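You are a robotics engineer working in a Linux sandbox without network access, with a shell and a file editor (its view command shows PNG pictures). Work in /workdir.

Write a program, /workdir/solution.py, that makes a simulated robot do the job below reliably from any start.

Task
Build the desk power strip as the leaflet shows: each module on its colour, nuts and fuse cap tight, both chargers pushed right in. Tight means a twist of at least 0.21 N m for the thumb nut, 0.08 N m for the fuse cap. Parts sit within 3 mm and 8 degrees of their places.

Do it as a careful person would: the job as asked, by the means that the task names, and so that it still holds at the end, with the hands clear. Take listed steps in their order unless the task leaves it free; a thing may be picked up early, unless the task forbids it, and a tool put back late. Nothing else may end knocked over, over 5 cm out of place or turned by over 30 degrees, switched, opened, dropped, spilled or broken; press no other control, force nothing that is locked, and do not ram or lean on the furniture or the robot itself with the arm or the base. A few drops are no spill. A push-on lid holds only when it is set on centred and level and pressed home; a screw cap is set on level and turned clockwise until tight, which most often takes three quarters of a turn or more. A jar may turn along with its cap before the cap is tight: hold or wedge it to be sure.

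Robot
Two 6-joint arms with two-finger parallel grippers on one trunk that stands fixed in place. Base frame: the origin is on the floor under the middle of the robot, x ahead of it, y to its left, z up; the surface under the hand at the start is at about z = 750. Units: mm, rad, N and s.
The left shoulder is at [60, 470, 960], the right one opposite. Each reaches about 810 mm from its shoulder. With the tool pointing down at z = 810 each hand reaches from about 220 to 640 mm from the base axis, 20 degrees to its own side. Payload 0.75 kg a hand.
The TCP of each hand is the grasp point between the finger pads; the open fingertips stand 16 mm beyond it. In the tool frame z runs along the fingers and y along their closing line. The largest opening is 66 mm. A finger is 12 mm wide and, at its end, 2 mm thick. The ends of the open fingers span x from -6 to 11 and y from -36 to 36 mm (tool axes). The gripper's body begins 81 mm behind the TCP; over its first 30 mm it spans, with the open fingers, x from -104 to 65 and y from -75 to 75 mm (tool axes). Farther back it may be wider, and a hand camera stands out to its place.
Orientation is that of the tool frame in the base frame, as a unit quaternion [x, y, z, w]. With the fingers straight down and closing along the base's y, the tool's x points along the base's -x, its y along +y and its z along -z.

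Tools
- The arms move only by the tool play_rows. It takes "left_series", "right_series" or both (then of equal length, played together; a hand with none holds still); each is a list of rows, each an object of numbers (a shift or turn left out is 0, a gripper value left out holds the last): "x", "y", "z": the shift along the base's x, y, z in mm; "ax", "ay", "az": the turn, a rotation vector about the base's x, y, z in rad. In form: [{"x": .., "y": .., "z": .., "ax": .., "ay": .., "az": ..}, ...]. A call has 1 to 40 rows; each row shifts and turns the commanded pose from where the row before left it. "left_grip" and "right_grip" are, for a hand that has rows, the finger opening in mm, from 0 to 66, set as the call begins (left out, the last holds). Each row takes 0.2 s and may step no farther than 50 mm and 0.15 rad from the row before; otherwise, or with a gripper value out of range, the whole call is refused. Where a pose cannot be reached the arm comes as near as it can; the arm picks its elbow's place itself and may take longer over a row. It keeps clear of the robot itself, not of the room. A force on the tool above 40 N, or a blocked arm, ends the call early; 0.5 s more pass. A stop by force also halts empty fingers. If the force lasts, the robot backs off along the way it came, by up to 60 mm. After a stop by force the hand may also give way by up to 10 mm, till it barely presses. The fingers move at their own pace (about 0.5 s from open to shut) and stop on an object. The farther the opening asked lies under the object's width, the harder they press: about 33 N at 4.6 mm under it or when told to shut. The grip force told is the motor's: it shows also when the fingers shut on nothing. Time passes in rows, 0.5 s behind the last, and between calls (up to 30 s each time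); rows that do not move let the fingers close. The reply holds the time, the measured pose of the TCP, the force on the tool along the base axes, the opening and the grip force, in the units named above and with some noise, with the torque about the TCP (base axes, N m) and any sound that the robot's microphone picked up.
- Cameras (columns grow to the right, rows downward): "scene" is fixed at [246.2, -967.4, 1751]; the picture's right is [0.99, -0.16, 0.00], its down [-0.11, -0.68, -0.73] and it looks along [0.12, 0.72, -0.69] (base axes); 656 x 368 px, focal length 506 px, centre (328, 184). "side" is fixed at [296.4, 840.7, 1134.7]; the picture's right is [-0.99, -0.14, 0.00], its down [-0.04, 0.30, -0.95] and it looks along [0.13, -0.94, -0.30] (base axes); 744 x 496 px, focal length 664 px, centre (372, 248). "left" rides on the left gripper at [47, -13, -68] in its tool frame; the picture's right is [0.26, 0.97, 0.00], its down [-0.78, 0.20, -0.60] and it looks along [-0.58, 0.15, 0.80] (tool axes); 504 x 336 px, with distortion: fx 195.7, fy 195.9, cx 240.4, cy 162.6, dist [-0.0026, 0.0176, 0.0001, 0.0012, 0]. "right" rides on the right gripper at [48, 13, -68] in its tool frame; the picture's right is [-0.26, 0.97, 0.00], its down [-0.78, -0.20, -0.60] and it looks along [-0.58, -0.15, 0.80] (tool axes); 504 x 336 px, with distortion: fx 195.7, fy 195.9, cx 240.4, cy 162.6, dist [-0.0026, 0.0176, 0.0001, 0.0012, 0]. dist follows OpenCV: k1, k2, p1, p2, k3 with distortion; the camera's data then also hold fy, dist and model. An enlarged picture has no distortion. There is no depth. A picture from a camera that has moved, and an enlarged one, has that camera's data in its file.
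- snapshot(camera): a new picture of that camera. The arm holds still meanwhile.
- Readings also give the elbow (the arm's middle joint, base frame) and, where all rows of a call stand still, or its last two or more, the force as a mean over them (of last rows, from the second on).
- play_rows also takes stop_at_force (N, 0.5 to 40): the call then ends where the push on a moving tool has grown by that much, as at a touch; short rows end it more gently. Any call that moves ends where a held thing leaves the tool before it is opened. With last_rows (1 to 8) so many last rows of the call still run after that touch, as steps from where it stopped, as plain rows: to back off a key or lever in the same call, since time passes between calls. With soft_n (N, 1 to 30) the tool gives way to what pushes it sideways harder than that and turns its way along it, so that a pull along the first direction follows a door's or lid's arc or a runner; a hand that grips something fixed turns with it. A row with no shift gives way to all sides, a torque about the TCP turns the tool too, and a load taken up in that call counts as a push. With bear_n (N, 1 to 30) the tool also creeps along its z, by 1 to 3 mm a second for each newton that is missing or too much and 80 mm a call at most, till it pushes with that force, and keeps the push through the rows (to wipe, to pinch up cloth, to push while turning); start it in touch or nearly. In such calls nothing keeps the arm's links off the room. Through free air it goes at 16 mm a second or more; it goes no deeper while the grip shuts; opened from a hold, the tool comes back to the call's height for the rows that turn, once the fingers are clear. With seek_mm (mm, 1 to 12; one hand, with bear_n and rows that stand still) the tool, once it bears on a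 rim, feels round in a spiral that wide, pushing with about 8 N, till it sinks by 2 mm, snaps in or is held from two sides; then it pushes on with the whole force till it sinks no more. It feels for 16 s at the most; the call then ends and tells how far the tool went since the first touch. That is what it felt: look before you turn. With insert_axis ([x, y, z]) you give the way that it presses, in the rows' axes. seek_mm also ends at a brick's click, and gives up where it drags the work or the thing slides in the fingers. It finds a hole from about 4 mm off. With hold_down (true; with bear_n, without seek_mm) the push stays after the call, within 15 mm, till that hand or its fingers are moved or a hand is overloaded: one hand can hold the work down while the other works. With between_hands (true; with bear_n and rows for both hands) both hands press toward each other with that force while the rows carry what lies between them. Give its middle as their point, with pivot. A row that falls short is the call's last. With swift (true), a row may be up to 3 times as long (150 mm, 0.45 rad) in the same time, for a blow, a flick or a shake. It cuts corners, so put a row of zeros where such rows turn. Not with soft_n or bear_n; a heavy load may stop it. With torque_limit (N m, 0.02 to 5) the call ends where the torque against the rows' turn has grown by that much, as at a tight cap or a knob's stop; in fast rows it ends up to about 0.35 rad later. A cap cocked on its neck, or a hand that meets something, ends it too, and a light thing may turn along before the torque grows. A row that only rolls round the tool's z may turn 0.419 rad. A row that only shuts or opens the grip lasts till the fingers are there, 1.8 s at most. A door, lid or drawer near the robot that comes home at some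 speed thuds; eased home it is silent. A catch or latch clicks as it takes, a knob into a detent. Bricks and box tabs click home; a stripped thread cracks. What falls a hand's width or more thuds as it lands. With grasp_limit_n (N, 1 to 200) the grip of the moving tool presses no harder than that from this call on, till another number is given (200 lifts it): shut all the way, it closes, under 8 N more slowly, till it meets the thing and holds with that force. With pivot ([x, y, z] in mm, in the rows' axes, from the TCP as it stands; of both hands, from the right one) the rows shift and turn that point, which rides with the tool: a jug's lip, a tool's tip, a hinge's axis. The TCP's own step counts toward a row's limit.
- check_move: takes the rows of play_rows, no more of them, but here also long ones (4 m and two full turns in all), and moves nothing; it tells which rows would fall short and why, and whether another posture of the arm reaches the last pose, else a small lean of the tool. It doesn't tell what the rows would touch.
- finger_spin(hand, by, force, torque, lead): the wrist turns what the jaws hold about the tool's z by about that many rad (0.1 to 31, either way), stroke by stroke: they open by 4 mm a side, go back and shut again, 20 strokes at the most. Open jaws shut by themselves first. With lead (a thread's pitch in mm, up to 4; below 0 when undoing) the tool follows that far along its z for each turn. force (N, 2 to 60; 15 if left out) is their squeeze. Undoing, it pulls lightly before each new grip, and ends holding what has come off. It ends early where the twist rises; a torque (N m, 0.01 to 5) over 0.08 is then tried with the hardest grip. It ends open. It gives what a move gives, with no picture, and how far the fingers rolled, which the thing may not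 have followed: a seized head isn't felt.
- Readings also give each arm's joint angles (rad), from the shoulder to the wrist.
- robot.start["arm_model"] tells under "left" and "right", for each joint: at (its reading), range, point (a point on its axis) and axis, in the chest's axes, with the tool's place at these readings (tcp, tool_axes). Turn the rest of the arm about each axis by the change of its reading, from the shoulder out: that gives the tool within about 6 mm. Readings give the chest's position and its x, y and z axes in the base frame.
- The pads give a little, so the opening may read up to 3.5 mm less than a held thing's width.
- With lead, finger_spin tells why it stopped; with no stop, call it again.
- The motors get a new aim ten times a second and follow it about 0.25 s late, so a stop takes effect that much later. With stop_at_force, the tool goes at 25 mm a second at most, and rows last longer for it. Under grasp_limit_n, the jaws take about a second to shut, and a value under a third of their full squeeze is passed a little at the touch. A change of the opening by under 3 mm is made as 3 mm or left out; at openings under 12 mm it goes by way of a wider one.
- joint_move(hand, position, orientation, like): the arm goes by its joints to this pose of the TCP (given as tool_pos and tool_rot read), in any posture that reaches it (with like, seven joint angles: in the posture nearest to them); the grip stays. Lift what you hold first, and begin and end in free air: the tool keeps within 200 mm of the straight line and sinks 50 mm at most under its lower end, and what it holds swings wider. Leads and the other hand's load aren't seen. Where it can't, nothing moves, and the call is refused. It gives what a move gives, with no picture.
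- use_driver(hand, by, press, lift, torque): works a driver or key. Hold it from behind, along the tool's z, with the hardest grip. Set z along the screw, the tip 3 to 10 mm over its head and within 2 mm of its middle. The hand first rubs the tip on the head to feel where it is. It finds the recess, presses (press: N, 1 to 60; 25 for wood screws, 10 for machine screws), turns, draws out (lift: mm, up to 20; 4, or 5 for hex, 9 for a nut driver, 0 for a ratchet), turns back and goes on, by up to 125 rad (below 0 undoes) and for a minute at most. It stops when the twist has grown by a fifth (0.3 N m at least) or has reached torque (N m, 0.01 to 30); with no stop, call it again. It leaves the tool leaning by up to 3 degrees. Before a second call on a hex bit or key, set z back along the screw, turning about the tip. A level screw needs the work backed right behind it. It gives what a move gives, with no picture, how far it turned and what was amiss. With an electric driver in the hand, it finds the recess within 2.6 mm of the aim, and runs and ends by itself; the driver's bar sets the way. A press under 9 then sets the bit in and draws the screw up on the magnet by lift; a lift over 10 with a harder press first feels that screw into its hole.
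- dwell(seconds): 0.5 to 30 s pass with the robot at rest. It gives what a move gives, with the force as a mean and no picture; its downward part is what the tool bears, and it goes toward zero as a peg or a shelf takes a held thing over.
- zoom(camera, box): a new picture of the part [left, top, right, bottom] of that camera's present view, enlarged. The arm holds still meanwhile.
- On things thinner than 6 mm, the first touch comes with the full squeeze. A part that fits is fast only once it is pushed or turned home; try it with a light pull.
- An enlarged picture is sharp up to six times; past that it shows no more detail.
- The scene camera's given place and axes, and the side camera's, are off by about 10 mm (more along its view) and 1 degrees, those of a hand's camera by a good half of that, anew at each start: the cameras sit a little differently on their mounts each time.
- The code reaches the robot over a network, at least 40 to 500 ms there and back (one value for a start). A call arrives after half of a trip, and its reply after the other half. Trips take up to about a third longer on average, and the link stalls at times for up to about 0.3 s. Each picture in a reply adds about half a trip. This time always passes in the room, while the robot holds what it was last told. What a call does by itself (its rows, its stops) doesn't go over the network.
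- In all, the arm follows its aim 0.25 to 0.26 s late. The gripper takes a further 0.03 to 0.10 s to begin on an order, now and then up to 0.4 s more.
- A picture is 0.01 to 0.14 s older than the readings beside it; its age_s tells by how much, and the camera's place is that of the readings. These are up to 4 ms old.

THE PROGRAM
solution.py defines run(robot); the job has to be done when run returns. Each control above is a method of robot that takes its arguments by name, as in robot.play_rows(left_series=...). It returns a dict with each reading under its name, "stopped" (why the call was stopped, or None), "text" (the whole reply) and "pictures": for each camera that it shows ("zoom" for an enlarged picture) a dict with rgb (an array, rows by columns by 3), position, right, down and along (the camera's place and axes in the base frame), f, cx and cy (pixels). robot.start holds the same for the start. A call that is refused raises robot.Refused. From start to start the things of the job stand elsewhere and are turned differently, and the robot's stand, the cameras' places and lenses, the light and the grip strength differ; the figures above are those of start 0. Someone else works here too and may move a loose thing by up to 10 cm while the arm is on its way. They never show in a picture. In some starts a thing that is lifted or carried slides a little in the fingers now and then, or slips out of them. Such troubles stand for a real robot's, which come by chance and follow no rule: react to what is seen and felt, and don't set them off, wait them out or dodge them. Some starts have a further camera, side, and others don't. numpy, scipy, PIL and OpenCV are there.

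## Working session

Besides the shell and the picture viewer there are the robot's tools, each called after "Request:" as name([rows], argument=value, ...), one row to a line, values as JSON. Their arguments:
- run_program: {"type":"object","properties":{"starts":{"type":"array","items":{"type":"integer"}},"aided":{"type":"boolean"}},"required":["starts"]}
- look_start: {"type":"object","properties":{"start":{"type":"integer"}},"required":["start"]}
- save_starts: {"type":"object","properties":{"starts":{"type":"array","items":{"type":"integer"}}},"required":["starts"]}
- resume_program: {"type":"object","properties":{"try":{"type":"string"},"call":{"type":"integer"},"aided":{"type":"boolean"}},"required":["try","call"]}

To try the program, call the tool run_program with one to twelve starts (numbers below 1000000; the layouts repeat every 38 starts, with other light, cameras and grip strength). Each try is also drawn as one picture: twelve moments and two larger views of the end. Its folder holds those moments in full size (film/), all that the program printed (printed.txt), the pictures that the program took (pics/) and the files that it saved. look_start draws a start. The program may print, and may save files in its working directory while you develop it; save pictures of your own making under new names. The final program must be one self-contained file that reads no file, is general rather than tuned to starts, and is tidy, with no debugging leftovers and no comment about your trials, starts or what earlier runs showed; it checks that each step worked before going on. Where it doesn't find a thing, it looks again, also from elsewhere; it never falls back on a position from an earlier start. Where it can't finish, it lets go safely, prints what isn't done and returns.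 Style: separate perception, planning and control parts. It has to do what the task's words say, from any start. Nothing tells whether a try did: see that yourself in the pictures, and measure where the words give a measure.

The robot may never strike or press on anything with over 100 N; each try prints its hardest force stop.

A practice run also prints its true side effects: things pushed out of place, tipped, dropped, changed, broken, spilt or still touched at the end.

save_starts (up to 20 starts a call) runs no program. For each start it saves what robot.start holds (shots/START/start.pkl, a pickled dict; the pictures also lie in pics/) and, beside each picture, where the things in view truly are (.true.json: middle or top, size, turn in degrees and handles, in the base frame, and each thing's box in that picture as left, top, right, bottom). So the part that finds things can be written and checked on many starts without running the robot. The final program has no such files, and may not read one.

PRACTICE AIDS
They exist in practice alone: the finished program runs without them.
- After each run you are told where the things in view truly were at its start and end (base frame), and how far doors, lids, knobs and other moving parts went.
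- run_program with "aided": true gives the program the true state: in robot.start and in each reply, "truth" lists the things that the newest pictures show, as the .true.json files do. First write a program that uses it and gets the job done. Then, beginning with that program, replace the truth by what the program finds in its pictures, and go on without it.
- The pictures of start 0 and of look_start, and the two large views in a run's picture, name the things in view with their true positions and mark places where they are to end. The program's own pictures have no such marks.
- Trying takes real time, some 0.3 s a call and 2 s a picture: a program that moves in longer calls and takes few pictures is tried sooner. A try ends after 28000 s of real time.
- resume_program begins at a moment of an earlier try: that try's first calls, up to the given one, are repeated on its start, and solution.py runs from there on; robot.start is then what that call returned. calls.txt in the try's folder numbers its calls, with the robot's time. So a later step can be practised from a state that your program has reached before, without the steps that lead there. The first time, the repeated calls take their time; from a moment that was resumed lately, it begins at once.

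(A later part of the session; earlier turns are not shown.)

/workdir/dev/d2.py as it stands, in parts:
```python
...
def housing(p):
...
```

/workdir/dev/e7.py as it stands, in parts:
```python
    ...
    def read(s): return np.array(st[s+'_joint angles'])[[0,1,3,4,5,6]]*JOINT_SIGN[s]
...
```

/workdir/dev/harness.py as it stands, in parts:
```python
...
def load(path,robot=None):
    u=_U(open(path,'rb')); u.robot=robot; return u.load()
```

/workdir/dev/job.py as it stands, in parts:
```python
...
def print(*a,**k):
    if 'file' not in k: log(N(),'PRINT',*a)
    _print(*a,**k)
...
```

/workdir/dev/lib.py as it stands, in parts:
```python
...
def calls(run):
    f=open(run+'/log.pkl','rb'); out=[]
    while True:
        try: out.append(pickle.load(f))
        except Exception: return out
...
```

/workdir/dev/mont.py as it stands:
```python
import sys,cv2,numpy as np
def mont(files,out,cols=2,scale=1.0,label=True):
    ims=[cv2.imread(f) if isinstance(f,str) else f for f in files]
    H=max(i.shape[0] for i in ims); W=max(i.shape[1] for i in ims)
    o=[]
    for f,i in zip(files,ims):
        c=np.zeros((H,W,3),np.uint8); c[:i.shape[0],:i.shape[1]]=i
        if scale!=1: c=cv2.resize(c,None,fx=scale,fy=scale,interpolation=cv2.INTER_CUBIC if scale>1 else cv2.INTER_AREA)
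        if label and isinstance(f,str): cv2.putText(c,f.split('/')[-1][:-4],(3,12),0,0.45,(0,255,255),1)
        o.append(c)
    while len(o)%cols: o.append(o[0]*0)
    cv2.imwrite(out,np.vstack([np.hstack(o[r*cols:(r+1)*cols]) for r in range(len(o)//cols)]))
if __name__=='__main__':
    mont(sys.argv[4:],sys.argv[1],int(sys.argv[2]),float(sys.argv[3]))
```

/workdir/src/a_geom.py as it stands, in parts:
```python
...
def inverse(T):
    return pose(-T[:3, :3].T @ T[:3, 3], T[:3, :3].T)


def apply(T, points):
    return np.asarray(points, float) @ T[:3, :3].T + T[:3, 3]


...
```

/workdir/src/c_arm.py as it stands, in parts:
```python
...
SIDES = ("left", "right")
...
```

```bash
cd /workdir; cat dev/job.py; cat dev/lib.py | head -80; ls runs/031_start2 | head; cat runs/031_start2/printed.txt | head -30
```

```text
# ---- logging and checkpoints round the real job
D57=np.array((1,1,1,57.3,57.3,57.3)); G=globals(); SPY=[None]
def N(): return SPY[0].n if SPY[0] else 0
def name_of(shape): return next((k for k,v in SHAPES.items() if v is shape),'strip')
def shot(view,shape,T,others,tag):
    im=(255*(view.rgb[...,::-1]/255.)**0.6).astype(np.uint8).copy()
    for p in view.project(visible_edges(view,shape,T,others)[0]):
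        if abs(p).max()<5000: cv2.circle(im,tuple(np.round(p*4).astype(int)),2,(255,0,255),-1,cv2.LINE_AA,2)
    os.makedirs('o',exist_ok=True); cv2.imwrite(f'o/{view.n:04d}_{tag}.jpg',im)
def wrap_fn(owner,name,after=None,before=None):
    f=G[name] if owner is None else getattr(owner,name)
    def g(*a,**k):
        if before: before(*a,**k)
        r=f(*a,**k)
        if after: after(r,*a,**k)
        return r
    if owner is None: G[name]=g
    else: setattr(owner,name,g)
View.n=0
def _pic(v,*a,**k): v.n=N()
wrap_fn(Cell,'picture',_pic)
def _track(f,shape,T,views,sigma,spread,sweep,others=(),centre=None,axes=None,**k):
    c=pose(shape.centre if centre is None else centre); who=sys._getframe(2).f_code.co_name
    log(N(),' ',who,name_of(shape),'+'.join(v.camera[0] for v in views),'d',(difference(f.pose@c,T@c)*D57).round(1),'sup %.2f'%f.support,f.count)
    for v in views[:2]: shot(v,shape,f.pose,others,name_of(shape).replace(' ','')+('' if v is views[0] else '2'))
wrap_fn(None,'track',_track)
def _fit(f,shape,T,views,sigma,reach,others=(),centre=None,*a,**k):
    who=sys._getframe(2).f_code.co_name
    if who in('sight_strip','sight_fitted'):
        c=pose(shape.centre if centre is None else centre)
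        log(N(),' ',who,name_of(shape),views[0].camera[0],'d',(difference(f.pose@c,T@c)*D57).round(1)[:3],'sup %.2f'%f.support,f.count); shot(views[0],shape,f.pose,others,'m'+name_of(shape).replace(' ',''))
wrap_fn(None,'fit_pose',_fit)
def _ident(s,kind,point,views,board,others,usual,seats=()):
    if sys._getframe(2).f_code.co_name=='inspect' and s.pose is not None:
        log(N(),'  inspect',kind,usual,'score %.2f'%s.score,apply(inverse(board),apply(s.pose,SHAPES[kind].centre)).round(0),'tilt %.0f'%(tilt_of(s.pose)/DEG))
        for v in views: shot(v,SHAPES[kind],s.pose,others,'i%d'%usual)
wrap_fn(None,'identify',_ident)
wrap_fn(None,'find_parts',lambda r,kinds,views,board,o:log(N(),'  found',len(r),'of',len(kinds),[(s.kind,round(float(s.score),2),apply(inverse(board),apply(s.pose,SHAPES[s.kind].centre)).astype(int).tolist(),int(tilt_of(s.pose)/DEG)) for s in r]))
wrap_fn(None,'hollowness',lambda r,*a:r is not None and log(N(),'  hollow %.2f'%r))
wrap_fn(None,'pocket_places',lambda r,*a:log('pockets',r==POCKETS))
def _plan(r,cell,part,spare):
    log(N(),'PLAN',part.kind,spare,apply(inverse(cell.board.pose),part.middle).astype(int),r and ' '.join('%s:%s%.0f/w%.0f'%(s.action,s.side[0],180-tilt_of(s.pose@s.grasp.tool)/DEG,s.grasp.width) for s in r))
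wrap_fn(None,'plan_for',_plan)
def _rows(r,hand,rows,**k):
    if r['stopped'] or 'heard' in r['text']: log(N(),'  STOP',hand.side,(r['stopped'] or '')[:110],[l for l in r['text'].split('\n') if 'heard' in l])
wrap_fn(Hand,'play_rows',_rows)
wrap_fn(Hand,'arrive',lambda r,h,g,w:sys._getframe(2).f_code.co_name!='turn_once' and w<5 and log(N(),'  arrive',(difference(h.pose,g)*D57).round(1)))
wrap_fn(Hand,'shut_on',lambda r,h,w:(not r or sys._getframe(2).f_code.co_name!='turn_once') and log(N(),'  shut',h.side,w,h.opening,h.reading('grip_force')))
def _go(r,s,height,*a):
    T=inverse(s.goal(0))@s.hand.pose@s.hand.grip
    log(N(),'  go %.1f'%height,'at',T[:3,3].round(1),(rotvec(T)*57.3).round(1),'off %.1f'%s.place()[0],'Fz',s.hand.reading('ft_force')[2])
wrap_fn(Insertion,'go',_go)
wrap_fn(Insertion,'plug_in',lambda r,s:(_go(r,s,-2),log(N(),'  plugged',r)))
wrap_fn(Insertion,'feel_in',lambda r,s,f:_go(r,s,-1))
wrap_fn(Insertion,'look',lambda r,s:_go(r,s,0))
wrap_fn(Insertion,'post_witness',lambda r,s:log(N(),'  witness',s.witness and (apply(s.witness.pose,s.cell.rig.mount(s.witness.side)[:3,3])-s.mouth(s.far)).round(0)))
wrap_fn(Screwing,'run',before=lambda s:log(N(),'SCREW',s.part.kind,s.stroke.side,'lean %.0f'%(180-tilt_of(s.grasp.tool)/DEG),'%.1f rad'%(s.stroke.first-s.stroke.last)))
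wrap_fn(Screwing,'hold_down',lambda r,s:log(N(),'  hold',apply(inverse(s.cell.housing.pose),apply(s.cell.other(s.hand).pose,FINGERTIP)).round(1),'lean %.0f'%(180-tilt_of(s.cell.other(s.hand).pose)/DEG),s.cell.other(s.hand).reading('ft_force')))
wrap_fn(Screwing,'sweep',lambda r,s,end,pitch=0,**k:k and log(N(),'  turned %.2f'%(s.stroke.first-s.spin()),'z %.1f'%s.part.seat[2],'tool off',(difference(s.hand.pose,s.tool(s.spin()))*D57).round(1),'open',s.hand.opening,'twist %.2f'%Screwing_twist(s)))
Screwing_twist=Screwing.twist; TW=[]
wrap_fn(Screwing,'twist',lambda r,s:TW.append(round(r,2)))
wrap_fn(Screwing,'cinch',lambda r,s:log(N(),'  cinch',s.is_tight(),TW,s.hand.opening,s.hand.reading('grip_force')),lambda s:TW.clear())
wrap_fn(None,'fuse_in_stand',lambda r,T,views,o:log(N(),'  stood %.2f'%r.score,difference(r.pose,T)[:3].round(1)))
wrap_fn(None,'banding',lambda r,*a:sys._getframe(3).f_code.co_name!='identify' and log(N(),'  banding %.2f'%r))
wrap_fn(None,'find_leaflet',lambda r,*a:log('leaflet',r is not None))
for _n in ('set_down','inspect','search','relocate_long','hand_over','lay'): wrap_fn(None,_n,before=lambda *a,_n=_n:log(N(),_n.upper(),getattr(a[1],'kind','')))
_print=print
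def print(*a,**k):
    if 'file' not in k: log(N(),'PRINT',*a)
    _print(*a,**k)
def _checkpoint(cell,parts):
    cell.first_views=[]
    for v in cell.frames.values(): v.rgb=None
    save('c%d'%N(),(cell,N()))
wrap_fn(None,'advance',before=_checkpoint)
_run=run
def run(robot):
    spy=SPY[0]=Spy(robot); t0=time.process_time()
    if RESUME:
        cell,spy.n=load(RESUME,spy); cell.link.robot=spy
        class Made:
            def __new__(c,r): return cell
        G['Cell']=Made; G['survey']=lambda c:None; G['take_stock']=lambda c,v:None
    G['LEAFLET_STEPS']=LEAFLET_STEPS[:UPTO]; G['MOST_TROUBLES']=TROUBLES
    _run(spy)
    _print('calls',spy.n,'cpu %.0f'%(time.process_time()-t0))
import glob,json,pickle,os,sys,time
for _f in sorted(glob.glob('/workdir/src/[a-z]_*.py')): exec(compile(open(_f).read(),_f,'exec'))
from mont import mont
np.set_printoptions(suppress=True,linewidth=200,precision=2)
def load_picture(f):
    j=json.load(open(f[:-4]+'.json')); j['rgb']=cv2.imread(f)[...,::-1].copy(); return j
def things(i):
    th=[]
    for f in sorted(glob.glob(f'/workdir/shots/{i%38}/pics/*.true.json')):
        for t in json.load(open(f))['things']:
            if 'tilt' in t and all(t['centre']!=u['centre'] for u in th): th.append(t)
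    return th
def overlay(view,bodies,z=2,robot=False,gamma=0.7,others=True):
    im=cv2.resize((255*(view.rgb[...,::-1]/255.)**gamma).astype(np.uint8),None,fx=z,fy=z,interpolation=cv2.INTER_CUBIC)
    def dots(P,c):
        for p in (view.project(P)+0.5)*z-0.5:
            if abs(p).max()<5000: cv2.circle(im,tuple(np.round(p*4).astype(int)),3,c,-1,cv2.LINE_AA,2)
    for k,(sh,T) in enumerate(bodies):
        dots(visible_edges(view,sh,T,[b for j,b in enumerate(bodies) if j!=k and others])[0],(255,0,255))
    if robot:
        for sh,T in view.robot: dots(apply(T,sh.skin[np.abs(sh.normals).sum(1)==0]),(0,255,255))
    return im
exec(open('/workdir/dev/harness.py').read().replace("LOG=open('dev.txt','a')","LOG=sys.stdout"))
def calls(run):
    f=open(run+'/log.pkl','rb'); out=[]
    while True:
        try: out.append(pickle.load(f))
        except Exception: return out
def view_at(run,n,cell=None):
    """rebuilds the view of call n"""
    L=calls(run); cs=sorted(int(os.path.basename(f)[1:-4]) for f in glob.glob(run+'/c*.pkl'))
    if cell is None: cell,_=load(run+'/c%d.pkl'%max(c for c in cs if c<n))
    rd=dict(cell.link.readings)
    for e in L:
        if e['n']<=n: rd.update({k:v for k,v in e.items() if k!='pictures'})
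    e=[e for e in L if e['n']==n][0]; cam=e['call'][1]['camera']; pic=dict(list(e['pictures'].values())[0])
    order=[x['n'] for x in L if x['pictures']]
    fs=sorted(glob.glob(run+'/pics/*.png'),key=lambda f:int(os.path.basename(f).split('_')[0]))
    for f in fs:
        j=json.load(open(f[:-4]+'.json'))
        if np.allclose(j['position'],pic['position'],atol=.051) and abs(j['f']-pic['f'])<.06 and abs(j['cx']-pic['cx'])<.06: pic['rgb']=cv2.imread(f)[...,::-1].copy(); break
    v=cell.rig.view(pic,cam,rd); v.n=n; return cell,v
c106.pkl
c122.pkl
c135.pkl
c143.pkl
c155.pkl
c171.pkl
c183.pkl
c191.pkl
c203.pkl
c218.pkl
Trying again: the nut is stuck short of its seat.
Trying again: the fuse is not where it was.
Trying again: the fuse is not where it was.
Trying again: the fuse is not where it was.
Trying again: the housing is not where it was.
Trying again: the left hand was stopped on its way: stopped in row 8 (left hand): the arm was blocked; the commanded pose is now the measured one.
Trying again: the left hand was stopped on its way: stopped in row 7 (left hand): the arm was blocked; the commanded pose is now the measured one.
Trying again: the cap is stuck short of its seat.
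The power strip is built.
calls 934 cpu 74
```

```bash
cd /workdir; awk '$1>=600 && $1<=700' runs/031_start2/dev.txt | cut -c1-230
```

```text
600 INSPECT fuse
605   banding 0.48
605   stood 0.64 [ 3.5  0.1 -1. ]
605   inspect fuse True score 0.70 [270.  14.  15.] tilt 0
605 PLAN fuse 13.0 [270  13  16] pick:r30/w6 seat:r30/w6
608   banding 0.12
608   stood 0.53 [-0.3  0.2 -1.1]
610   banding 0.18
610   stood 0.64 [ 0.2  0.2 -0.2]
612   arrive [ 0.1 -0.5 -0.2 -0.3  0.1 -0. ]
613   shut right 6.3 4.9 32.4
616   sight_load fuse r d [ 0.7 -0.4 -5.4  3.  -5.4  0.1] sup 0.87 69
616 PLAN fuse 13.0 [269  16  54] seat:r36/w6
620   witness [ 70. 136.  99.]
622   sight_strip strip r d [-2.5 -0.3  3.6  0.  -0.1  1.6] sup 0.67 39
622   sight_strip fuse module r d [-0.   0.  -0.1] sup 0.83 15
622   sight_strip strip l d [ 2.2  1.4 -0.7 -0.2 -0.2 -0.3] sup 0.66 257
622   sight_strip fuse module l d [0.1 0.2 0.1] sup 0.80 162
622   sight_load fuse r+l d [-0.8 -1.9  7.7  7.5 -6.   0.1] sup 0.79 158
622   go 0.0 at [-2.8  3.2 95.5] [ 5.6  7.2 -1.2] off 4.2 Fz 3.3
623   go 78.2 at [-0.5 -0.2 78. ] [0.  0.3 0.2] off 0.6 Fz -0.1
625   sight_strip strip r d [ 0.2 -0.2  3.7  0.1 -0.1 -0. ] sup 0.71 66
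625   sight_strip fuse module r d [-0.1 -0.1 -0.4] sup 0.93 32
625   sight_strip strip l d [ 1.8  1.6 -0.9 -0.2 -0.2 -0.2] sup 0.66 230
625   sight_strip fuse module l d [0.1 0.1 0.1] sup 0.80 162
625   sight_load fuse r+l d [-0.2  0.6  0.2 -3.6  1.7  0. ] sup 0.69 184
625   go 0.0 at [ 0.2 -0.9 78.7] [-1.8 -3.3  0.2] off 0.9 Fz -0.1
626   go 71.2 at [ 1.3  0.2 70.3] [-0.  -0.4  0.1] off 1.3 Fz -3.4
628   sight_strip strip r d [-0.3 -0.3  4.2  0.1 -0.1 -0. ] sup 0.67 64
628   sight_strip fuse module r d [-0.   0.1 -0.5] sup 0.89 29
628   sight_strip strip l d [ 2.1  1.7 -1.2 -0.3 -0.3 -0.3] sup 0.67 225
628   sight_strip fuse module l d [-0.1 -0.3 -0. ] sup 0.78 164
628   sight_load fuse r+l d [ 0.3 -0.7 -0.4 -0.9  1.1  0. ] sup 0.73 167
628   go 0.0 at [ 2.3  0.4 70.1] [-1.2 -1.1 -0.2] off 2.4 Fz -3.4
629   go 66.2 at [-0.1  0.6 66.8] [-0.2  0.2 -0.2] off 0.7 Fz -3.5
630   go 60.2 at [-0.  -0.4 60.2] [0.3 0.  0.3] off 0.4 Fz 2.6
631   go 54.2 at [-0.5 -0.9 55.3] [0.2 0.  0.2] off 1.0 Fz 3.2
632   go 45.5 at [-0.7  0.5 49.2] [ 0.4  0.1 -0.1] off 0.8 Fz 5.0
634   sight_strip strip r d [-0.2  0.1  3.2  0.1 -0.1 -0. ] sup 0.65 60
634   sight_strip fuse module r d [ 0.1  0.3 -0.5] sup 0.94 34
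634   sight_strip strip l d [ 2.4  1.8 -0.8 -0.1 -0.1 -0.3] sup 0.67 209
634   sight_strip fuse module l d [0.3 0.6 0.1] sup 0.76 153
634   sight_load fuse r+l d [-0.2  0.6 -0.3  3.8 -4.7 -0. ] sup 0.66 129
634   go 0.0 at [-2.7  2.3 49.7] [ 5.2  3.9 -0. ] off 3.5 Fz 5.0
638   sight_strip strip r d [ 0.1  0.   3.4 -0.  -0.1  0.1] sup 0.59 64
638   sight_fitted fuse r d [-0.4 -0.6 -0.1] sup 0.71 85
638   banding 0.40
638 INSPECT cap
644   inspect cap True score 0.59 [425.  12.   3.] tilt 89
644   inspect cap False score 0.59 [425.  12.   3.] tilt 89
648   hollow 0.68
648   hollow 0.07
648 PLAN cap 13.0 [425  11   2] pick:r1/w26 pass:l40/w26 seat:l10/w26
651   sight_loose cap r d [ 0.2  1.   0.   0.1  1.5 -0.5] sup 0.70 192
653   sight_loose cap r d [-0.3 -0.2  1.1 -0.   0.  -0.1] sup 0.58 190
655   arrive [-1.  -0.9  0.2 -0.2 -0.1 -0.3]
656   shut right 26 24.7 32.1
659   sight_load cap r d [-0.  -0.5 -0.2 -0.  -0.  -0.5] sup 0.63 153
659 PLAN cap 13.0 [424   6  45] pass:l45/w26 seat:l10/w26
659 HAND_OVER 
662   sight_load cap r d [-0.1 -0.1  0.   0.1 -0.2  0.2] sup 0.62 149
664   hand_over cap l d [ 2.   1.2 -1.4  0.7 -2.2  2.1] sup 0.69 193
666   hand_over cap l d [-1.   0.3  1.3 -1.2  1.  -0.7] sup 0.69 167
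668   hand_over cap l d [-0.2 -0.4 -0.4 -1.1  1.1 -0.9] sup 0.72 163
669   arrive [ 0.  -0.2  0.5  0.  -0.2  0.2]
671   shut left 26 24.7 31.9
675   sight_load cap l d [ 1.1 -1.5 -1.3  2.3 -0.4 -0.2] sup 0.75 116
675 PLAN cap 13.0 [-79  60 122] seat:l10/w26
678   witness [-104. -182.  103.]
680   sight_strip strip l d [ 0.9  0.5  1.1  0.   0.  -0.5] sup 0.67 161
680   sight_strip fuse module l d [ 0.6  0.2 -0.5] sup 0.73 154
680   sight_strip strip r d [-3.5 -1.3  3.6  0.3  0.3  0.2] sup 0.64 246
680   sight_strip fuse module r d [ 0.1  0.5 -0.1] sup 0.65 132
680   sight_load cap l+r d [-0.1  0.   0.5  0.   0.5  0. ] sup 0.72 181
680   go 0.0 at [ 1.1 -2.  96.5] [-0.9  0.2  0.5] off 2.3 Fz 3.7
681   go 78.2 at [ 0.3 -2.6 72. ] [-0.5  0.3 -0.3] off 2.6 Fz 3.8
683   sight_strip strip l d [-0.7 -0.5  1.3 -0.1  0.1  0.2] sup 0.68 122
683   sight_strip fuse module l d [ 0.7  0.1 -0.6] sup 0.65 96
683   sight_strip strip r d [-4.  -1.4  4.   0.1 -0.   0.1] sup 0.61 243
683   sight_strip fuse module r d [ 0.2  0.1 -0.1] sup 0.57 146
683   sight_load cap l+r d [ 0.3 -0.  -0.5 -0.  -0.1  0.1] sup 0.68 237
683   go 0.0 at [-0.9 -2.1 71.3] [-0.4  0.5  0.1] off 2.3 Fz 3.8
685   sight_strip strip l d [-0.3  0.   0.8 -0.   0.1  0.4] sup 0.66 120
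685   sight_strip fuse module l d [ 0.6 -0.1 -0.5] sup 0.68 94
685   sight_strip strip r d [-2.   0.8  2.3  0.5  0.4 -0.1] sup 0.48 249
685 PRINT Trying again: the housing is not where it was.
688 SET_DOWN 
690   STOP left stopped in row 8 (left hand): the arm was blocked; the commanded pose is now the measured one []
690 PRINT Trying again: the left hand was stopped on its way: stopped in row 8 (left hand): the arm was blocked; the commanded pose is now the measured one.
693 SET_DOWN 
694   STOP left stopped in row 7 (left hand): the arm was blocked; the commanded pose is now the measured one []
694 PRINT Trying again: the left hand was stopped on its way: stopped in row 7 (left hand): the arm was blocked; the commanded pose is now the measured one.
697 SET_DOWN 
```

```bash
cd /workdir; python3 dev/mont.py /tmp/m.png 3 1.0 runs/031_start2/o/0634* runs/031_start2/o/0638* runs/031_start2/o/0680_cap* runs/031_start2/o/0683_cap* runs/031_start2/o/0685*; ls runs/031_start2/o/06[3-9]*; awk '$1>=697' runs/031_start2/dev.txt | cut -c1-200 | grep -v sight_strip | head -70
```

```text
runs/031_start2/o/0633_fuse2.jpg
runs/031_start2/o/0633_mfusemodule.jpg
runs/031_start2/o/0633_strip.jpg
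runs/031_start2/o/0634_fuse.jpg
runs/031_start2/o/0634_mfusemodule.jpg
runs/031_start2/o/0634_strip.jpg
runs/031_start2/o/0638_mfuse.jpg
runs/031_start2/o/0638_strip.jpg
runs/031_start2/o/0642_i0.jpg
runs/031_start2/o/0642_i1.jpg
runs/031_start2/o/0644_i0.jpg
runs/031_start2/o/0644_i1.jpg
runs/031_start2/o/0651_cap.jpg
runs/031_start2/o/0653_cap.jpg
runs/031_start2/o/0659_cap.jpg
runs/031_start2/o/0662_cap.jpg
runs/031_start2/o/0664_cap.jpg
runs/031_start2/o/0666_cap.jpg
runs/031_start2/o/0668_cap.jpg
runs/031_start2/o/0675_cap.jpg
runs/031_start2/o/0679_cap2.jpg
runs/031_start2/o/0679_mfusemodule.jpg
runs/031_start2/o/0679_strip.jpg
runs/031_start2/o/0680_cap.jpg
runs/031_start2/o/0680_mfusemodule.jpg
runs/031_start2/o/0680_strip.jpg
runs/031_start2/o/0682_cap2.jpg
runs/031_start2/o/0682_mfusemodule.jpg
runs/031_start2/o/0682_strip.jpg
runs/031_start2/o/0683_cap.jpg
runs/031_start2/o/0683_mfusemodule.jpg
runs/031_start2/o/0683_strip.jpg
runs/031_start2/o/0684_strip.jpg
runs/031_start2/o/0685_mfusemodule.jpg
runs/031_start2/o/0685_strip.jpg
leaflet True
pockets True
697 SET_DOWN 
702 RELOCATE_LONG housing
708   find_long strip l+r d [-0.3 -0.1  0.3  0.  -0.   0.5] sup 0.61 403
708 INSPECT cap
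712   inspect cap True score 0.68 [ -53. -109.   22.] tilt 1
712   inspect cap False score 0.68 [ -53. -109.   22.] tilt 1
714   hollow -0.03
714 PLAN cap 13.0 [ -52 -108   22] pick:l9/w26 seat:l10/w26
718   sight_loose cap l d [-1.9  2.5  0.3 -1.8 -0.9 -0.1] sup 0.78 213
720   sight_loose cap l d [ 0.3 -0.1 -1.3 -0.5  0.   0. ] sup 0.76 206
722   arrive [-0.1 -0.1  0.6 -0.1 -0.   0. ]
723   shut left 26 24.7 32.5
726   sight_load cap l d [ 0.8 -1.4 -1.7  0.4 -0.5  0. ] sup 0.81 112
726 PLAN cap 13.0 [ -60 -109   58] seat:l10/w26
728   witness [-104. -182.  104.]
730   sight_load cap l+r d [-0.2  0.1  0.6  0.1  0.2 -0. ] sup 0.71 172
730   go 0.0 at [-1.3  0.4 99.1] [-0.2  0.2  0.6] off 1.3 Fz 4.6
731   go 78.2 at [ 0.4  0.2 77.9] [-0.1  0.   0.1] off 0.5 Fz 4.6
733   sight_load cap l+r d [ 0.  -0.   0.3 -0.3 -0.4 -0. ] sup 0.64 226
733   go 0.0 at [-0.9 -0.  76.4] [ 0.3 -0.1  0.3] off 0.9 Fz 4.6
734   go 71.2 at [-0.5 -1.2 69.5] [-0.1  0.4 -0.1] off 1.3 Fz -0.6
736   sight_load cap l+r d [ 0.4  0.  -1.   0.3  0.8  0.1] sup 0.64 234
736   go 0.0 at [-1.6 -0.8 67.8] [-0.9  0.6  0.2] off 1.8 Fz -0.6
737   go 60.2 at [ 0.1 -0.7 58.7] [-0.3  0.   0. ] off 0.7 Fz 1.8
738   go 54.2 at [ 0.6 -0.3 55.5] [ 0.1 -0.3 -0. ] off 0.6 Fz 5.0
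739   go 50.8 at [ 0.7 -0.1 53. ] [-0.  -0.2 -0. ] off 0.7 Fz 4.5
741   sight_load cap l+r d [-0.4  0.1  0.2 -0.4 -0.9 -0. ] sup 0.60 235
741   go 0.0 at [-0.6  1.2 49.7] [ 0.8 -0.5 -1. ] off 1.4 Fz 4.5
745   sight_fitted cap l d [-0.2  0.5  0.1] sup 0.69 214
745 SCREW cap left lean 0 5.4 rad
751   hold [112.6   0.   45.7] lean 0 [-5.7, -3.5, 12.8]
754   sight_fitted cap l d [ 0.3 -0.3  1. ] sup 0.86 194
759   turned 5.40 z 53.0 tool off [ 0.1 -0.8 -0.9 -0.7 -0.1 -0. ] open 24.3 twist 0.06
767   STOP left stopped in row 40 (left hand): the torque grew by the amount asked; the commanded pose is now the measured one []
767   turned 3.99 z 52.0 tool off [-1.1 -1.3 -0.1 -0.2  0.5 -0. ] open 24.7 twist -0.16
775   cinch True [0.22, 0.44] 24.3 31.7
779   sight_fitted cap l d [ 0.3 -0.4 -0.1] sup 0.85 207
780 PRINT Trying again: the cap is stuck short of its seat.
783 SCREW cap left lean 0 5.4 rad
789   hold [111.4   1.2  45.6] lean 0 [-0.6, -0.4, 13.6]
792   sight_fitted cap l d [ 0.3 -0.3  0.5] sup 0.87 204
797   STOP left stopped in row 3 (left hand): the torque grew by the amount asked; the commanded pose is now the measured one []
797   turned 0.03 z 52.3 tool off [-0.9 -0.1 -0.5  0.1  0.2  0. ] open 24.7 twist -0.18
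804   cinch True [0.32, 0.46] 24.3 31.8
808   sight_fitted cap l d [ 0.1 -0.5 -0.6] sup 0.82 213
809 PLAN charger 13.0 [387  98  13] pick:r0/w36 pass:l38/w36 seat:l30/w36
813   sight_loose charger r d [ 4.3  0.1 -3.1  0.3 -0.5  0.6] sup 0.72 226
815   sight_loose charger r d [ 0.6 -0.  -0.2 -0.2  0.2  0. ] sup 0.58 200
817   arrive [ 2.1  0.4  0.6  0.3 -0.3  0.2]
818   shut right 36 35.0 32.3
821   sight_load charger r d [-0.4  0.1  1.3 -0.7 -3.5  0.3] sup 0.68 203
821 PLAN charger 13.0 [389 106  56] pass:l39/w36 seat:l30/w36
821 HAND_OVER 
824   sight_load charger r d [ 0.3 -0.2 -0.1 -0.2  0.1  1.2] sup 0.67 206
826   hand_over charger l d [ 1.1  1.9  0.4  3.8  2.1 -1.4] sup 0.84 224
828   hand_over charger l d [ 0.3  0.1  0.3  0.1  0.1 -0.2] sup 0.88 217
830   hand_over charger l d [-0.2 -0.1 -0.3  0.1  0.3 -0.3] sup 0.89 215
831   arrive [-0.3 -0.1  1.3  0.1 -0.1 -0.3]
833   shut left 36 35.0 31.9
837   sight_load charger l d [-0.3 -0.5  0.2  0.3  0.1 -0.4] sup 0.83 195
837 PLAN charger 13.0 [-81  64 175] seat:l30/w36
840   witness [ -23. -157.   90.]
842   sight_load charger l+r d [-0.5  1.1  1.5 -0.3 -0.5  0.5] sup 0.77 256
842   go 0.0 at [ 1.7  3.8 78.3] [ 0.2 -0.4  0.6] off 4.2 Fz -0.8
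843   go 64.2 at [ 1.   0.2 63.8] [ 0.2 -0.1  0. ] off 1.1 Fz 4.0
845   sight_load charger l+r d [-0.1  0.4 -0.4 -1.2 -0.2 -0.7] sup 0.72 281
845   go 0.0 at [ 0.9  1.  62.8] [ 0.3 -1.4 -0.6] off 1.4 Fz 4.0
846   go 57.2 at [-0.7 -1.8 56.1] [-0.4  0.4 -0.2] off 1.9 Fz 0.1
```

View /tmp/m.png

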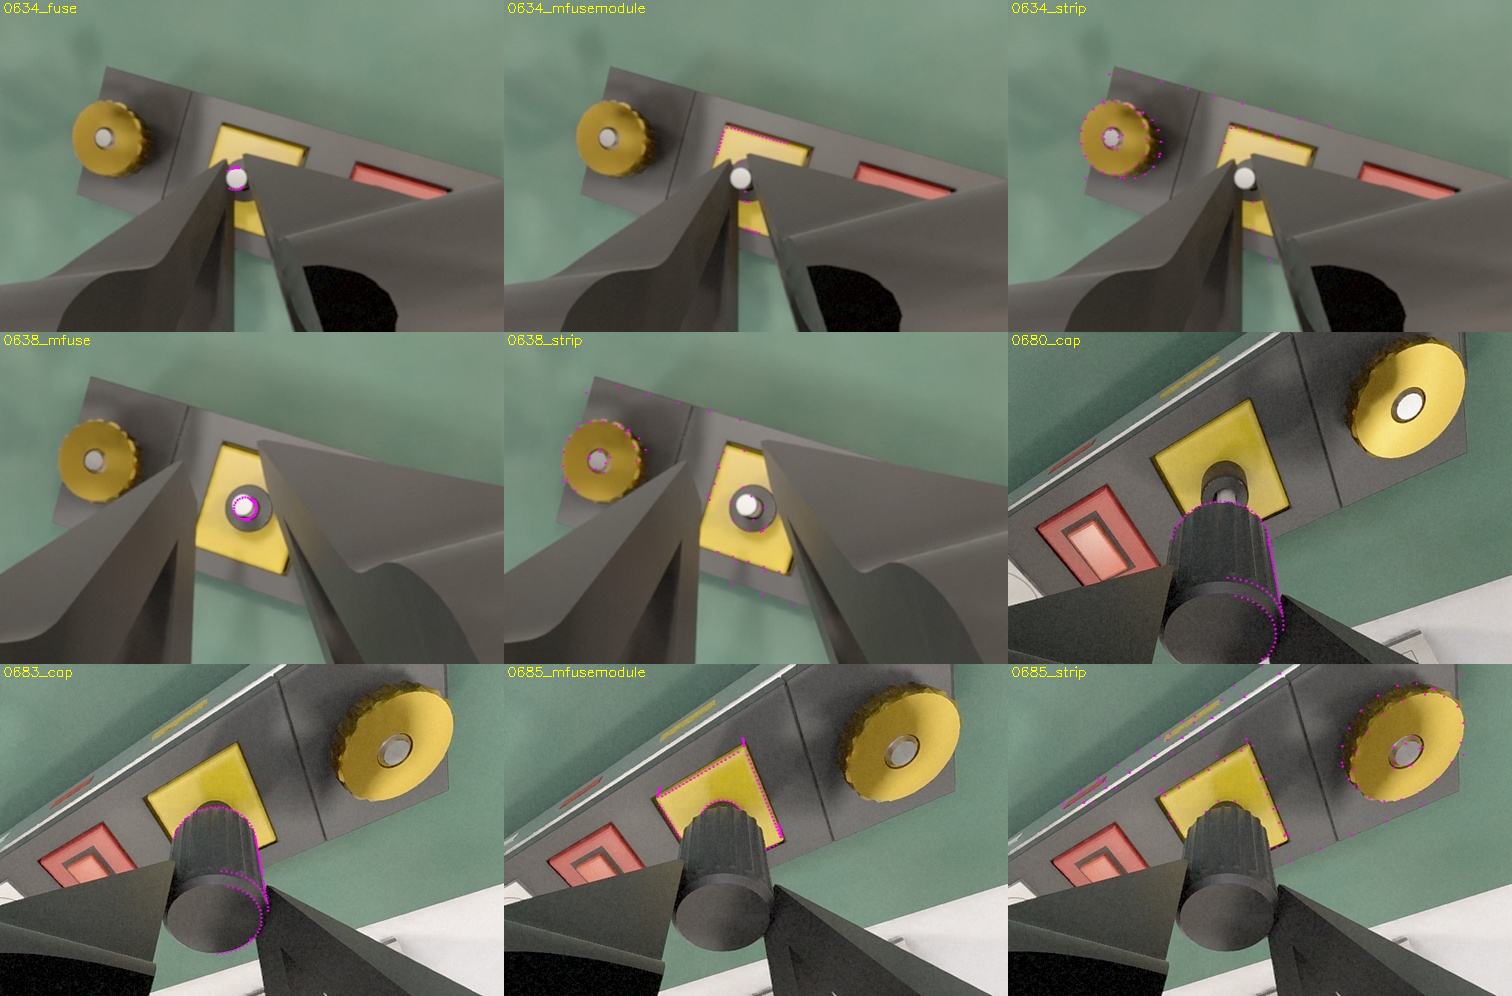

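```bash
cd /workdir; cat > /tmp/a.py <<'E'
exec(open('/workdir/dev/lib.py').read())
L=calls('runs/031_start2')
cell,_=load('runs/031_start2/c688.pkl')
H=cell.housing.pose
for e in L:
    if 679<=e['n']<=703:
        c=e['call']; a=c[1]
        s=''
        for side in SIDES:
            if side+'_series' in a:
                r=a[side+'_series']; s+=f"{side} {len(r)} rows sum {np.array([[x.get(k,0) for k in ('x','y','z','ax','ay','az')] for x in r]).sum(0).round(2)}"
        print(e['n'],c[0],s,{k:v for k,v in a.items() if 'series' not in k}, e.get('stopped'))
        if 'left_tool_pos' in e: print('     L',apply(inverse(H),np.array(e['left_tool_pos'])).round(1),e['left_ft_force'],e['left_opening'],'R',apply(inverse(H),np.array(e['right_tool_pos'])).round(1), e['left_joint angles'])
E
OMP_NUM_THREADS=1 python3 /tmp/a.py
```

```text
Traceback (most recent call last):
  File "/tmp/a.py", line 1, in <module>
    exec(open('/workdir/dev/lib.py').read())
    ~~~~^^^^^^^^^^^^^^^^^^^^^^^^^^^^^^^^^^^^
  File "<string>", line 3, in <module>
ModuleNotFoundError: No module named 'mont'
```

```bash
cd /workdir; cat src/i_plan.py src/j_stance.py src/h_world.py
```

```text
# ======================================================================================
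# Planning: grasps, and the way of a part through the hands to its seat.
# ======================================================================================

# A grasp is the tool's pose in the part's frame, the part's width between the pads, and a cost if it is poor.
Grasp = collections.namedtuple("Grasp", "tool width cost", defaults=[0.0])
PAD, AXIAL_PAD, TIP_PAD = np.array([3.3, 0, 11.0]), np.array([0, 0, 11.0]), np.array([3.3, 0, 14.2])
FROM_ABOVE = (0, 10, -10, 20, -20, 30, -30, 38, -38, 46, -46, 54, -54)
FROM_SIDE = (90, -90, 75, -75, 105, -105, 120, -120)
FROM_BELOW = (180, 160, 200, 135, 225)
HOVER, OPEN = 45.0, 66.0


def grasps(point, closing, width, leans, pad=PAD, cost=0.0):
    """Grasps at a point of a part, leaned about the closing line by these angles from its top.

    From above, the fingertips reach equally far down at every lean.
    """
    found = []
    for lean in np.radians(leans):
        approach = rot(closing * lean) @ -EZ
        rotation = np.c_[cross(closing, approach), closing, approach]
        rise = 5.4 * abs(math.sin(lean)) + 5 * (math.cos(lean) - 1) if abs(lean) < 60 * DEG else 0
        found.append(Grasp(pose(point + rise * EZ - rotation @ pad, rotation), width, cost))
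    return found


GRASPS = {
    **dict.fromkeys(POCKETS, grasps(29 * EZ, EX, 35, FROM_ABOVE) + grasps(29 * EZ, EY, 38, FROM_ABOVE)
                    + grasps(10 * EZ, EX, 42, FROM_SIDE + FROM_BELOW) + grasps(10 * EZ, EY, 45, FROM_SIDE + FROM_BELOW)),
    "cover": [grasp for x in (-112, -56, 56, 112) for grasp in grasps((x, 0, 7.8), EX, 19, FROM_ABOVE[:11])],
    "nut": grasps(11 * EZ, EY, 28, FROM_ABOVE + FROM_SIDE, AXIAL_PAD) + grasps(8.5 * EZ, EY, 28, FROM_BELOW, AXIAL_PAD),
    "fuse": grasps(26 * EZ, EY, 6.3, FROM_ABOVE) + grasps(7 * EZ, EY, 6.3, FROM_SIDE[:6], TIP_PAD),
    "cap": (grasps(28 * EZ, EY, 26, FROM_ABOVE, AXIAL_PAD) + grasps(10 * EZ, EY, 26, FROM_SIDE)
            + grasps(8 * EZ, EY, 26, FROM_BELOW, AXIAL_PAD)),
    "charger": [grasp for closing, width in ((EY, 36), (EX, 26))
                for grasp in grasps(43 * EZ, closing, width, FROM_ABOVE) + grasps(26 * EZ, closing, width, FROM_SIDE)]
    + grasps(25 * EZ, EX, 26, FROM_BELOW)
    + [grasp for z, out, sign in itertools.product((22, 34, 46), (0, 9.5), (-1, 1))
       for grasp in grasps((sign * out, 0, z), EY, 36, sign * np.array((75, 90, 105)), cost=0.3 + out / 10)]}
LEAN_COSTS = {"nut": 5.0, "fuse": 4.0, "cap": 5.0, "charger": 3.0}
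LAYING_COST, PASSING_COST = 1.5, 2.5


def symmetries(kind, step=15):
    """The turns that leave a part as it was."""
    turns = [turn(EZ * angle * DEG) for angle in range(0, 360, step if kind in ROUND else 180)]
    middle = pose(SHAPES[kind].centre)
    ends = [np.eye(4), middle @ turn(EY * math.pi) @ inverse(middle)] if kind == "fuse" else [np.eye(4)]
    return np.array([end @ spin for end in ends for spin in turns])


def free_spots(board, things):
    """Free spots on the board's near side, those in its middle first."""
    spots = []
    for x, y in sorted(itertools.product(range(-240, 241, 20), range(-130, -29, 20)),
                       key=lambda spot: abs(spot[0]) + 0.8 * abs(spot[1] + 105)):
        spot = apply(board, (x, y, 10))
        if (len(spots) < 6 and all(norm(spot - other) > 55 for other in spots)
                and all(shape.gap(apply(inverse(T), [spot]), 52) >= 52 for shape, T in things)):
            spots.append(spot)
    return spots


def laying_places(kind, board, things):
    """Poses in which a part can be laid on the board."""
    rests = [rest for rest in RESTS[kind] if kind != "cover" and (kind not in POCKETS or rest is not UPSIDE_DOWN)]
    rotations = [board[:3, :3] @ about_z(yaw * DEG) @ rest for rest in rests
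                 for yaw in ([0] if kind in ROUND and abs(rest[2, 2]) > 0.9 else range(0, 360, 30))]
    return [resting(kind, rotation, spot, BOARD_Z) for spot in free_spots(board, things) for rotation in rotations]


def meeting_place(shape, giver, given, taken, spare, obstacles):
    """The cost and the pose of a part in which it can go from one hand's grasp to the other's, or None."""
    taker, back = OTHER[giver], pose(-HOVER * EZ)
    for giver_back, taker_back in ((0, 0), (0, 20), (20, 0)):
        if clearance(gripper_bodies(giver, given.tool @ pose(-giver_back * EZ), given.width + spare),
                     gripper_bodies(taker, taken.tool @ pose(-taker_back * EZ), taken.width + spare), 4.0) < 3.0:
            return None
    a, b = given.tool[:3, 2], taken.tool[:3, 2]
    across = unit(a - b)
    down = unit(a + b) if norm(a + b) > 0.1 else unit(cross(given.tool[:3, 1], across))
    in_part = pose(shape.centre, np.c_[across, down, cross(across, down)])
    inward = -OUTWARD[giver] * EY
    level = np.c_[inward, -EZ, cross(inward, -EZ)]
    places = np.array([pose((x, 0, z), rot((slope, 0, yaw)) @ about_y(spin * DEG) @ level)
                       for x in (330, 400, 470) for z in (880, 930, 980) for spin in range(0, 360, 15)
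                       for slope in (0, -0.4, 0.4) for yaw in (0, -0.4, 0.4)]) @ inverse(in_part)
    costs = (places[:, 2, 3] - 880) / 400
    for side, grasp in ((giver, given), (taker, taken)):
        costs = costs + (strain(side, places @ grasp.tool, 20) + strain(side, places @ grasp.tool @ back, 20)) / 4
    for k in np.argsort(costs)[:min(25, np.isfinite(costs).sum())]:
        arms = [arm_bodies(side, joints_for(side, places[k] @ grasp.tool), grasp.width + spare)
                for side, grasp in ((giver, given), (taker, taken))]
        if clearance(arms[0] + arms[1], obstacles) > 18 and clearance(arms[0][2:], arms[1][2:]) > 8:
            return costs[k], places[k]
    return None


# What to do next: "pick", "lay", "pass" or "seat"; by which hand (for "pass", the taker) and with
# which grasp; the part's pose meanwhile; and how much wider than the part the jaws may open.
Step = collections.namedtuple("Step", "action side grasp pose spare")


class Route:
    """The cheapest chain of picks, layings-down and hand-overs that takes a part to one of its seats.

    The graph's nodes are places of the part and holds of a hand on it. Reach is known for all
    links at the outset; whether the hands find room is tried only along the cheapest chain.
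    """

    def __init__(self, part, held, seats, layings, obstacles, spare):
        """held is the side and the grasp that hold the part now, if any; that hold needs no margins."""
        self.part, self.obstacles, self.spare, self.held = part, obstacles, spare, held and held[1]
        self.holds = [(side, grasp) for side in SIDES for grasp in GRASPS[part.kind]] + ([held] if held else [])
        self.places = np.array([part.pose] + seats + layings)
        self.turns = symmetries(part.kind)
        self.first_hold, self.ends = len(self.places), np.arange(1, 1 + len(seats))
        size = self.first_hold + len(self.holds)
        self.start = size - 1 if held else 0
        self.options = np.stack([self._hold_costs(side, grasp) for side, grasp in self.holds], 1)
        self.costs = np.full((size, size), np.inf)
        self.costs[:self.first_hold, self.first_hold:] = self.options.min(2)
        self.costs[self.first_hold:, :self.first_hold] = self.options.min(2).T
        self.costs[self.first_hold:, self.first_hold:] = self._passing_costs()
        self.costs[self.ends] = self.costs[:, 0] = self.costs[:, self.start] = np.inf
        self.steps = {}

    def _hold_costs(self, side, grasp):
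        """The cost of this hold at each place, for each of the part's symmetries."""
        tools = self.places[:, None] @ self.turns @ grasp.tool
        lean = np.arccos(np.clip(-tools[..., 2, 2], -1, 1))
        weights = np.full((len(self.places), 1), 1.8)
        weights[self.ends] = LEAN_COSTS.get(self.part.kind, 1.8)
        costs = np.where(lean < 56 * DEG, 0.01 + grasp.cost + weights * lean ** 2, np.inf)
        costs[self.ends[-1] + 1:] += LAYING_COST / 2
        upright = np.isfinite(costs)
        for lift in (0, HOVER):
            costs[upright] += strain(side, pose(lift * EZ) @ tools[upright], -3 if grasp is self.held else 3) / 2
        return costs

    def _passing_costs(self):
        approaches = np.array([grasp.tool[:3, 2] for _, grasp in self.holds])
        turned = approaches @ symmetries(self.part.kind, 90)[:, :3, :3].transpose(0, 2, 1)
        opposed = (approaches @ turned.transpose(0, 2, 1)).min(0) < math.cos(74 * DEG)
        left = np.array([side == "left" for side, _ in self.holds])
        return np.where(opposed & (left[:, None] != left) & (self.part.kind != "cover"), PASSING_COST, np.inf)

    def _try_hold(self, place, hold, action):
        side, grasp = self.holds[hold]
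        costs = self.options[place, hold]
        spare = min(self.spare, 8.0) if action == "seat" else self.spare
        lowest, room = (3.5, -0.5) if grasp is self.held else (0, self.spare / 10)
        for k in np.argsort(costs)[:min(8, np.isfinite(costs).sum())]:
            T = self.places[place] @ self.turns[k]
            if all(clearance(gripper_bodies(side, shifted(T @ grasp.tool, lift * EZ), grasp.width + spare),
                             self.obstacles, 3.0) > room for lift in (lowest, 15, 30)):
                return costs[k], Step(action, side, grasp, T, spare)
        return np.inf, None

    def _try_passing(self, first, second):
        (giver, given), (taker, grasp) = self.holds[first], self.holds[second]
        best = np.inf, None
        for T in symmetries(self.part.kind, 90):
            taken = Grasp(T @ grasp.tool, grasp.width)
            if angle_between(given.tool[:3, 2], taken.tool[:3, 2]) > 74 * DEG:
                found = meeting_place(self.part.shape, giver, given, taken, self.spare, self.obstacles)
                if found and PASSING_COST + found[0] / 4 < best[0]:
                    best = PASSING_COST + found[0] / 4, Step("pass", taker, taken, found[1], self.spare)
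        return best

    def _try(self, a, b):
        if a < self.first_hold:
            return self._try_hold(a, b - self.first_hold, "pick")
        if b < self.first_hold:
            return self._try_hold(b, a - self.first_hold, "seat" if b in self.ends else "lay")
        return self._try_passing(a - self.first_hold, b - self.first_hold)

    def plan(self):
        """The steps of the cheapest chain, or None if there is no chain."""
        for _ in range(400):
            totals, before = dijkstra(self.costs, indices=self.start, return_predecessors=True)
            chain = [self.ends[totals[self.ends].argmin()]]
            if totals[chain[0]] == np.inf:
                break
            while chain[0] != self.start:
                chain.insert(0, before[chain[0]])
            links = list(zip(chain, chain[1:]))
            untried = [link for link in links if link not in self.steps]
            if not untried:
                return [self.steps[link] for link in links]
            link = min(untried, key=min)
            self.costs[link], self.steps[link] = self._try(*link)
        return None


# ======================================================================================
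# Planning: where a hand stands to look, to turn a screw part, and to hold the strip down.
# ======================================================================================

DOWN = np.diag([-1.0, 1.0, -1.0])
SIGHT_MARK = np.array([12.0, 0.0, 22.0])
FINGERTIP = np.array([3.3, 0.0, 16.0])


def leaned(roll, lean, sideways):
    """The tool's rotation: down, rolled, then leaned ahead and to the side by so many degrees."""
    return rot((sideways * DEG, -lean * DEG, 0)) @ about_z(roll * DEG) @ DOWN


ATTITUDES = np.array([pose(rotation=leaned(roll, lean, sideways)) for roll in range(-150, 181, 30)
                      for lean in (-30, -15, 0, 15, 30, 45, 60) for sideways in (-50, -33, -16, 0, 16, 33, 50)])


def ahead_of(side, point):
    """The frame at a point whose x leads level away from the shoulder."""
    return flat_pose(*point, math.atan2(*(point - SHOULDER[side])[1::-1]))


def watching(mount, distance):
    """The shift of the tool off a target that its camera is to see just beyond the fingertips."""
    eye = mount[:3, 3]
    return pose(-eye - distance * unit(SIGHT_MARK - eye))


def vantage(side, mount, point, wishes, distances, obstacles, screens):
    """A pose from which the hand's camera sees a point past the screens, nearly from a wished direction."""
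    tools = np.concatenate([ahead_of(side, point) @ ATTITUDES @ watching(mount, far) for far in distances])
    eyes = (tools @ mount)[:, :3, 3]
    astray = np.arccos(np.clip(unit(eyes - point) @ np.transpose(wishes), -1, 1)).min(1)
    costs = 4 * astray ** 2 + np.linalg.norm(eyes - point, axis=1) / 300 + 0.3 * strain(side, tools, 15)
    ball, best = around(point, 7.0), (np.inf, None)
    for k in np.argsort(costs)[:min(250, np.isfinite(costs).sum())]:
        if costs[k] >= best[0]:
            break
        hidden = np.zeros(len(ball), bool)
        for shape, T in screens:
            hidden |= shape.hides(apply(inverse(T), ball), apply(inverse(T), eyes[k]), 0.0)
        cost = costs[k] + 4 * hidden.mean()
        if cost < best[0] and clearance(arm_bodies(side, joints_for(side, tools[k]), OPEN), obstacles, 25.0) > 20:
            best = cost, tools[k]
    return best[1]


# A hand's grasp on a screw part, and the spins of that grasp at which a stroke begins and ends.
Stroke = collections.namedtuple("Stroke", "side grasp first last")
STROKE_SPARE = 10.0


def best_stroke(part, obstacles):
    """The longest clockwise stroke with the least lean that a hand can make on a part, or None."""
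    step, best = 5 * DEG, (0.0, None)
    spins = np.array([turn(-EZ * k * step) for k in range(72)])
    for side, grasp in itertools.product(SIDES, GRASPS[part.kind][:9]):
        tools = part.pose @ spins @ grasp.tool
        fine = np.isfinite(strain(side, tools, 3) + strain(side, pose(20 * EZ) @ tools))
        weight = 1 / (1 + ((math.pi - tilt_of(grasp.tool)) / 0.25) ** 2)
        if fine.sum() * weight > best[0]:
            for k in np.flatnonzero(fine):
                fine[k] = clearance(gripper_bodies(side, tools[k], grasp.width + STROKE_SPARE), obstacles, 4.0) > 2
            for first in np.flatnonzero(fine & ~np.roll(fine, 1)):
                count = min(np.roll(fine, -first).argmin() - 2, 62)
                if count * weight > best[0]:
                    best = count * weight, Stroke(side, grasp, -(first + 0.5) * step, -(first + 0.5 + count) * step)
    return best[1]


def pressing_pose(side, points, obstacles):
    """The pose in which a shut hand best presses down on one of the points, or None."""
    tools = np.concatenate([ahead_of(side, point) @ ATTITUDES for point in points]) @ pose(-FINGERTIP)
    lean = np.arccos(np.clip(-tools[:, 2, 2], -1, 1))
    costs = np.where(lean < 40 * DEG, 6 * lean ** 2 + strain(side, tools, 8) + strain(side, pose(HOVER * EZ) @ tools), np.inf)
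    for k in np.argsort(costs)[:min(150, np.isfinite(costs).sum())]:
        if clearance(arm_bodies(side, joints_for(side, shifted(tools[k], 8 * EZ)), 0.0), obstacles, 6.0) > 4:
            return tools[k]
    return None


# ======================================================================================
# Planning: the things in the room, and free ways between them.
# ======================================================================================

class Part:
    """A thing of the kit: where it was last seen, whether that is sure, and its seat once it is fitted."""

    def __init__(self, kind, T=None):
        self.kind, self.shape = kind, SHAPES[kind]
        self.pose, self.sure, self.seat, self.tight = T, False, None, False

    @property
    def body(self):
        return self.shape, self.pose

    @property
    def middle(self):
        return apply(self.pose, self.shape.centre)


def slab(*corners):
    """The solid between two heights, each given as (z, least x, most x, least y, most y)."""
    shape = Shape(grain=4000.0)
    shape.solid([(x, y, z) for z, *ends in corners for x in ends[:2] for y in ends[2:]])
    return shape


# In the board's frame: the table, the room left to the leaflet and to what stands beside it,
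# and the room in which the loose parts lie.
TABLE = slab((-100, -1500, 1500, -190, 900), (-6, -1500, 1500, -190, 900))
LEAFLET = slab((-6, -300, 200, 215, 900), (270, -300, 200, 345, 900))
BACKDROP = slab((-6, -1500, 1500, 315, 900), (400, -1500, 1500, 315, 900))
UNEXPLORED = slab((-6, -560, 560, -190, 300), (75, -560, 560, -190, 300))


def clearance(bodies, obstacles, enough=20.0):
    """How near the bodies come to the obstacles, up to enough. Coarse bodies count as thicker."""
    least = enough
    for obstacle, place in obstacles:
        back = inverse(place)
        for shape, T in bodies:
            within, thicker = back @ T, max(0.0, 0.5 * shape.grain - 4.5)
            outside = np.maximum(np.abs(apply(within, shape.centre) - obstacle.centre) - obstacle.half, 0)
            if norm(outside) - shape.radius - thicker < least:
                least = obstacle.gap(apply(within, shape.skin), least + thicker) - thicker
    return least


def between(a, b, step=10.0, angle=0.06):
    """Poses on the straight way from a (left out) to b."""
    way = difference(b, a)
    count = max(1, math.ceil(norm(way[:3]) / step), math.ceil(norm(way[3:]) / angle))
    return [nudged(a, way * k / count) for k in range(1, count + 1)]


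def joint_line(a, b):
    """Joint angles on the way from a (left out) to b, in steps that move the gripper by little."""
    count = max(1, math.ceil(norm((b - a) * (600, 600, 400, 200, 220, 130)) / 22))
    return [a + (b - a) * k / count for k in range(1, count + 1)]


def free_way(side, start, goal, bodies_at, obstacles):
    """Joint angles from start to goal along which the arm and its load keep clear, or None."""
    ends = [(q, clearance(bodies_at(q), obstacles, 22.0)) for q in (start, goal)]
    tools = [forward(side, q) for q in (start, goal)]

    def needed(q):
        here = forward(side, q)
        away = [np.abs(difference(here, tool)) @ (1, 1, 1, 60, 60, 60) for tool in tools]
        return min(18.0, *(room - 1.5 + 0.12 * way for (_, room), way in zip(ends, away)))

    def raised(tool, lift):
        return joints_for(side, drawn_in(side, shifted(tool, lift * EZ)))

    routes = [[]] + [[raised(tool, lift) for tool in tools] for lift in (40, 90, 160)]
    chance = np.random.default_rng(0)
    for _ in range(40):
        shifts = chance.normal((-60, 0, 100), (70, 80, 50), (2, 3))
        routes.append([joints_for(side, drawn_in(side, shifted(tool, by))) for tool, by in zip(tools, shifts)])
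    for route in routes:
        corners = [start] + route + [goal]
        way = [q for a, b in zip(corners, corners[1:]) for q in joint_line(a, b)]
        if all(((q > JOINT_LOW) & (q < JOINT_HIGH)).all() for q in route) and all(
                clearance(bodies_at(q), obstacles, 20.0) >= needed(q) for q in way):
            return way
    return None
```

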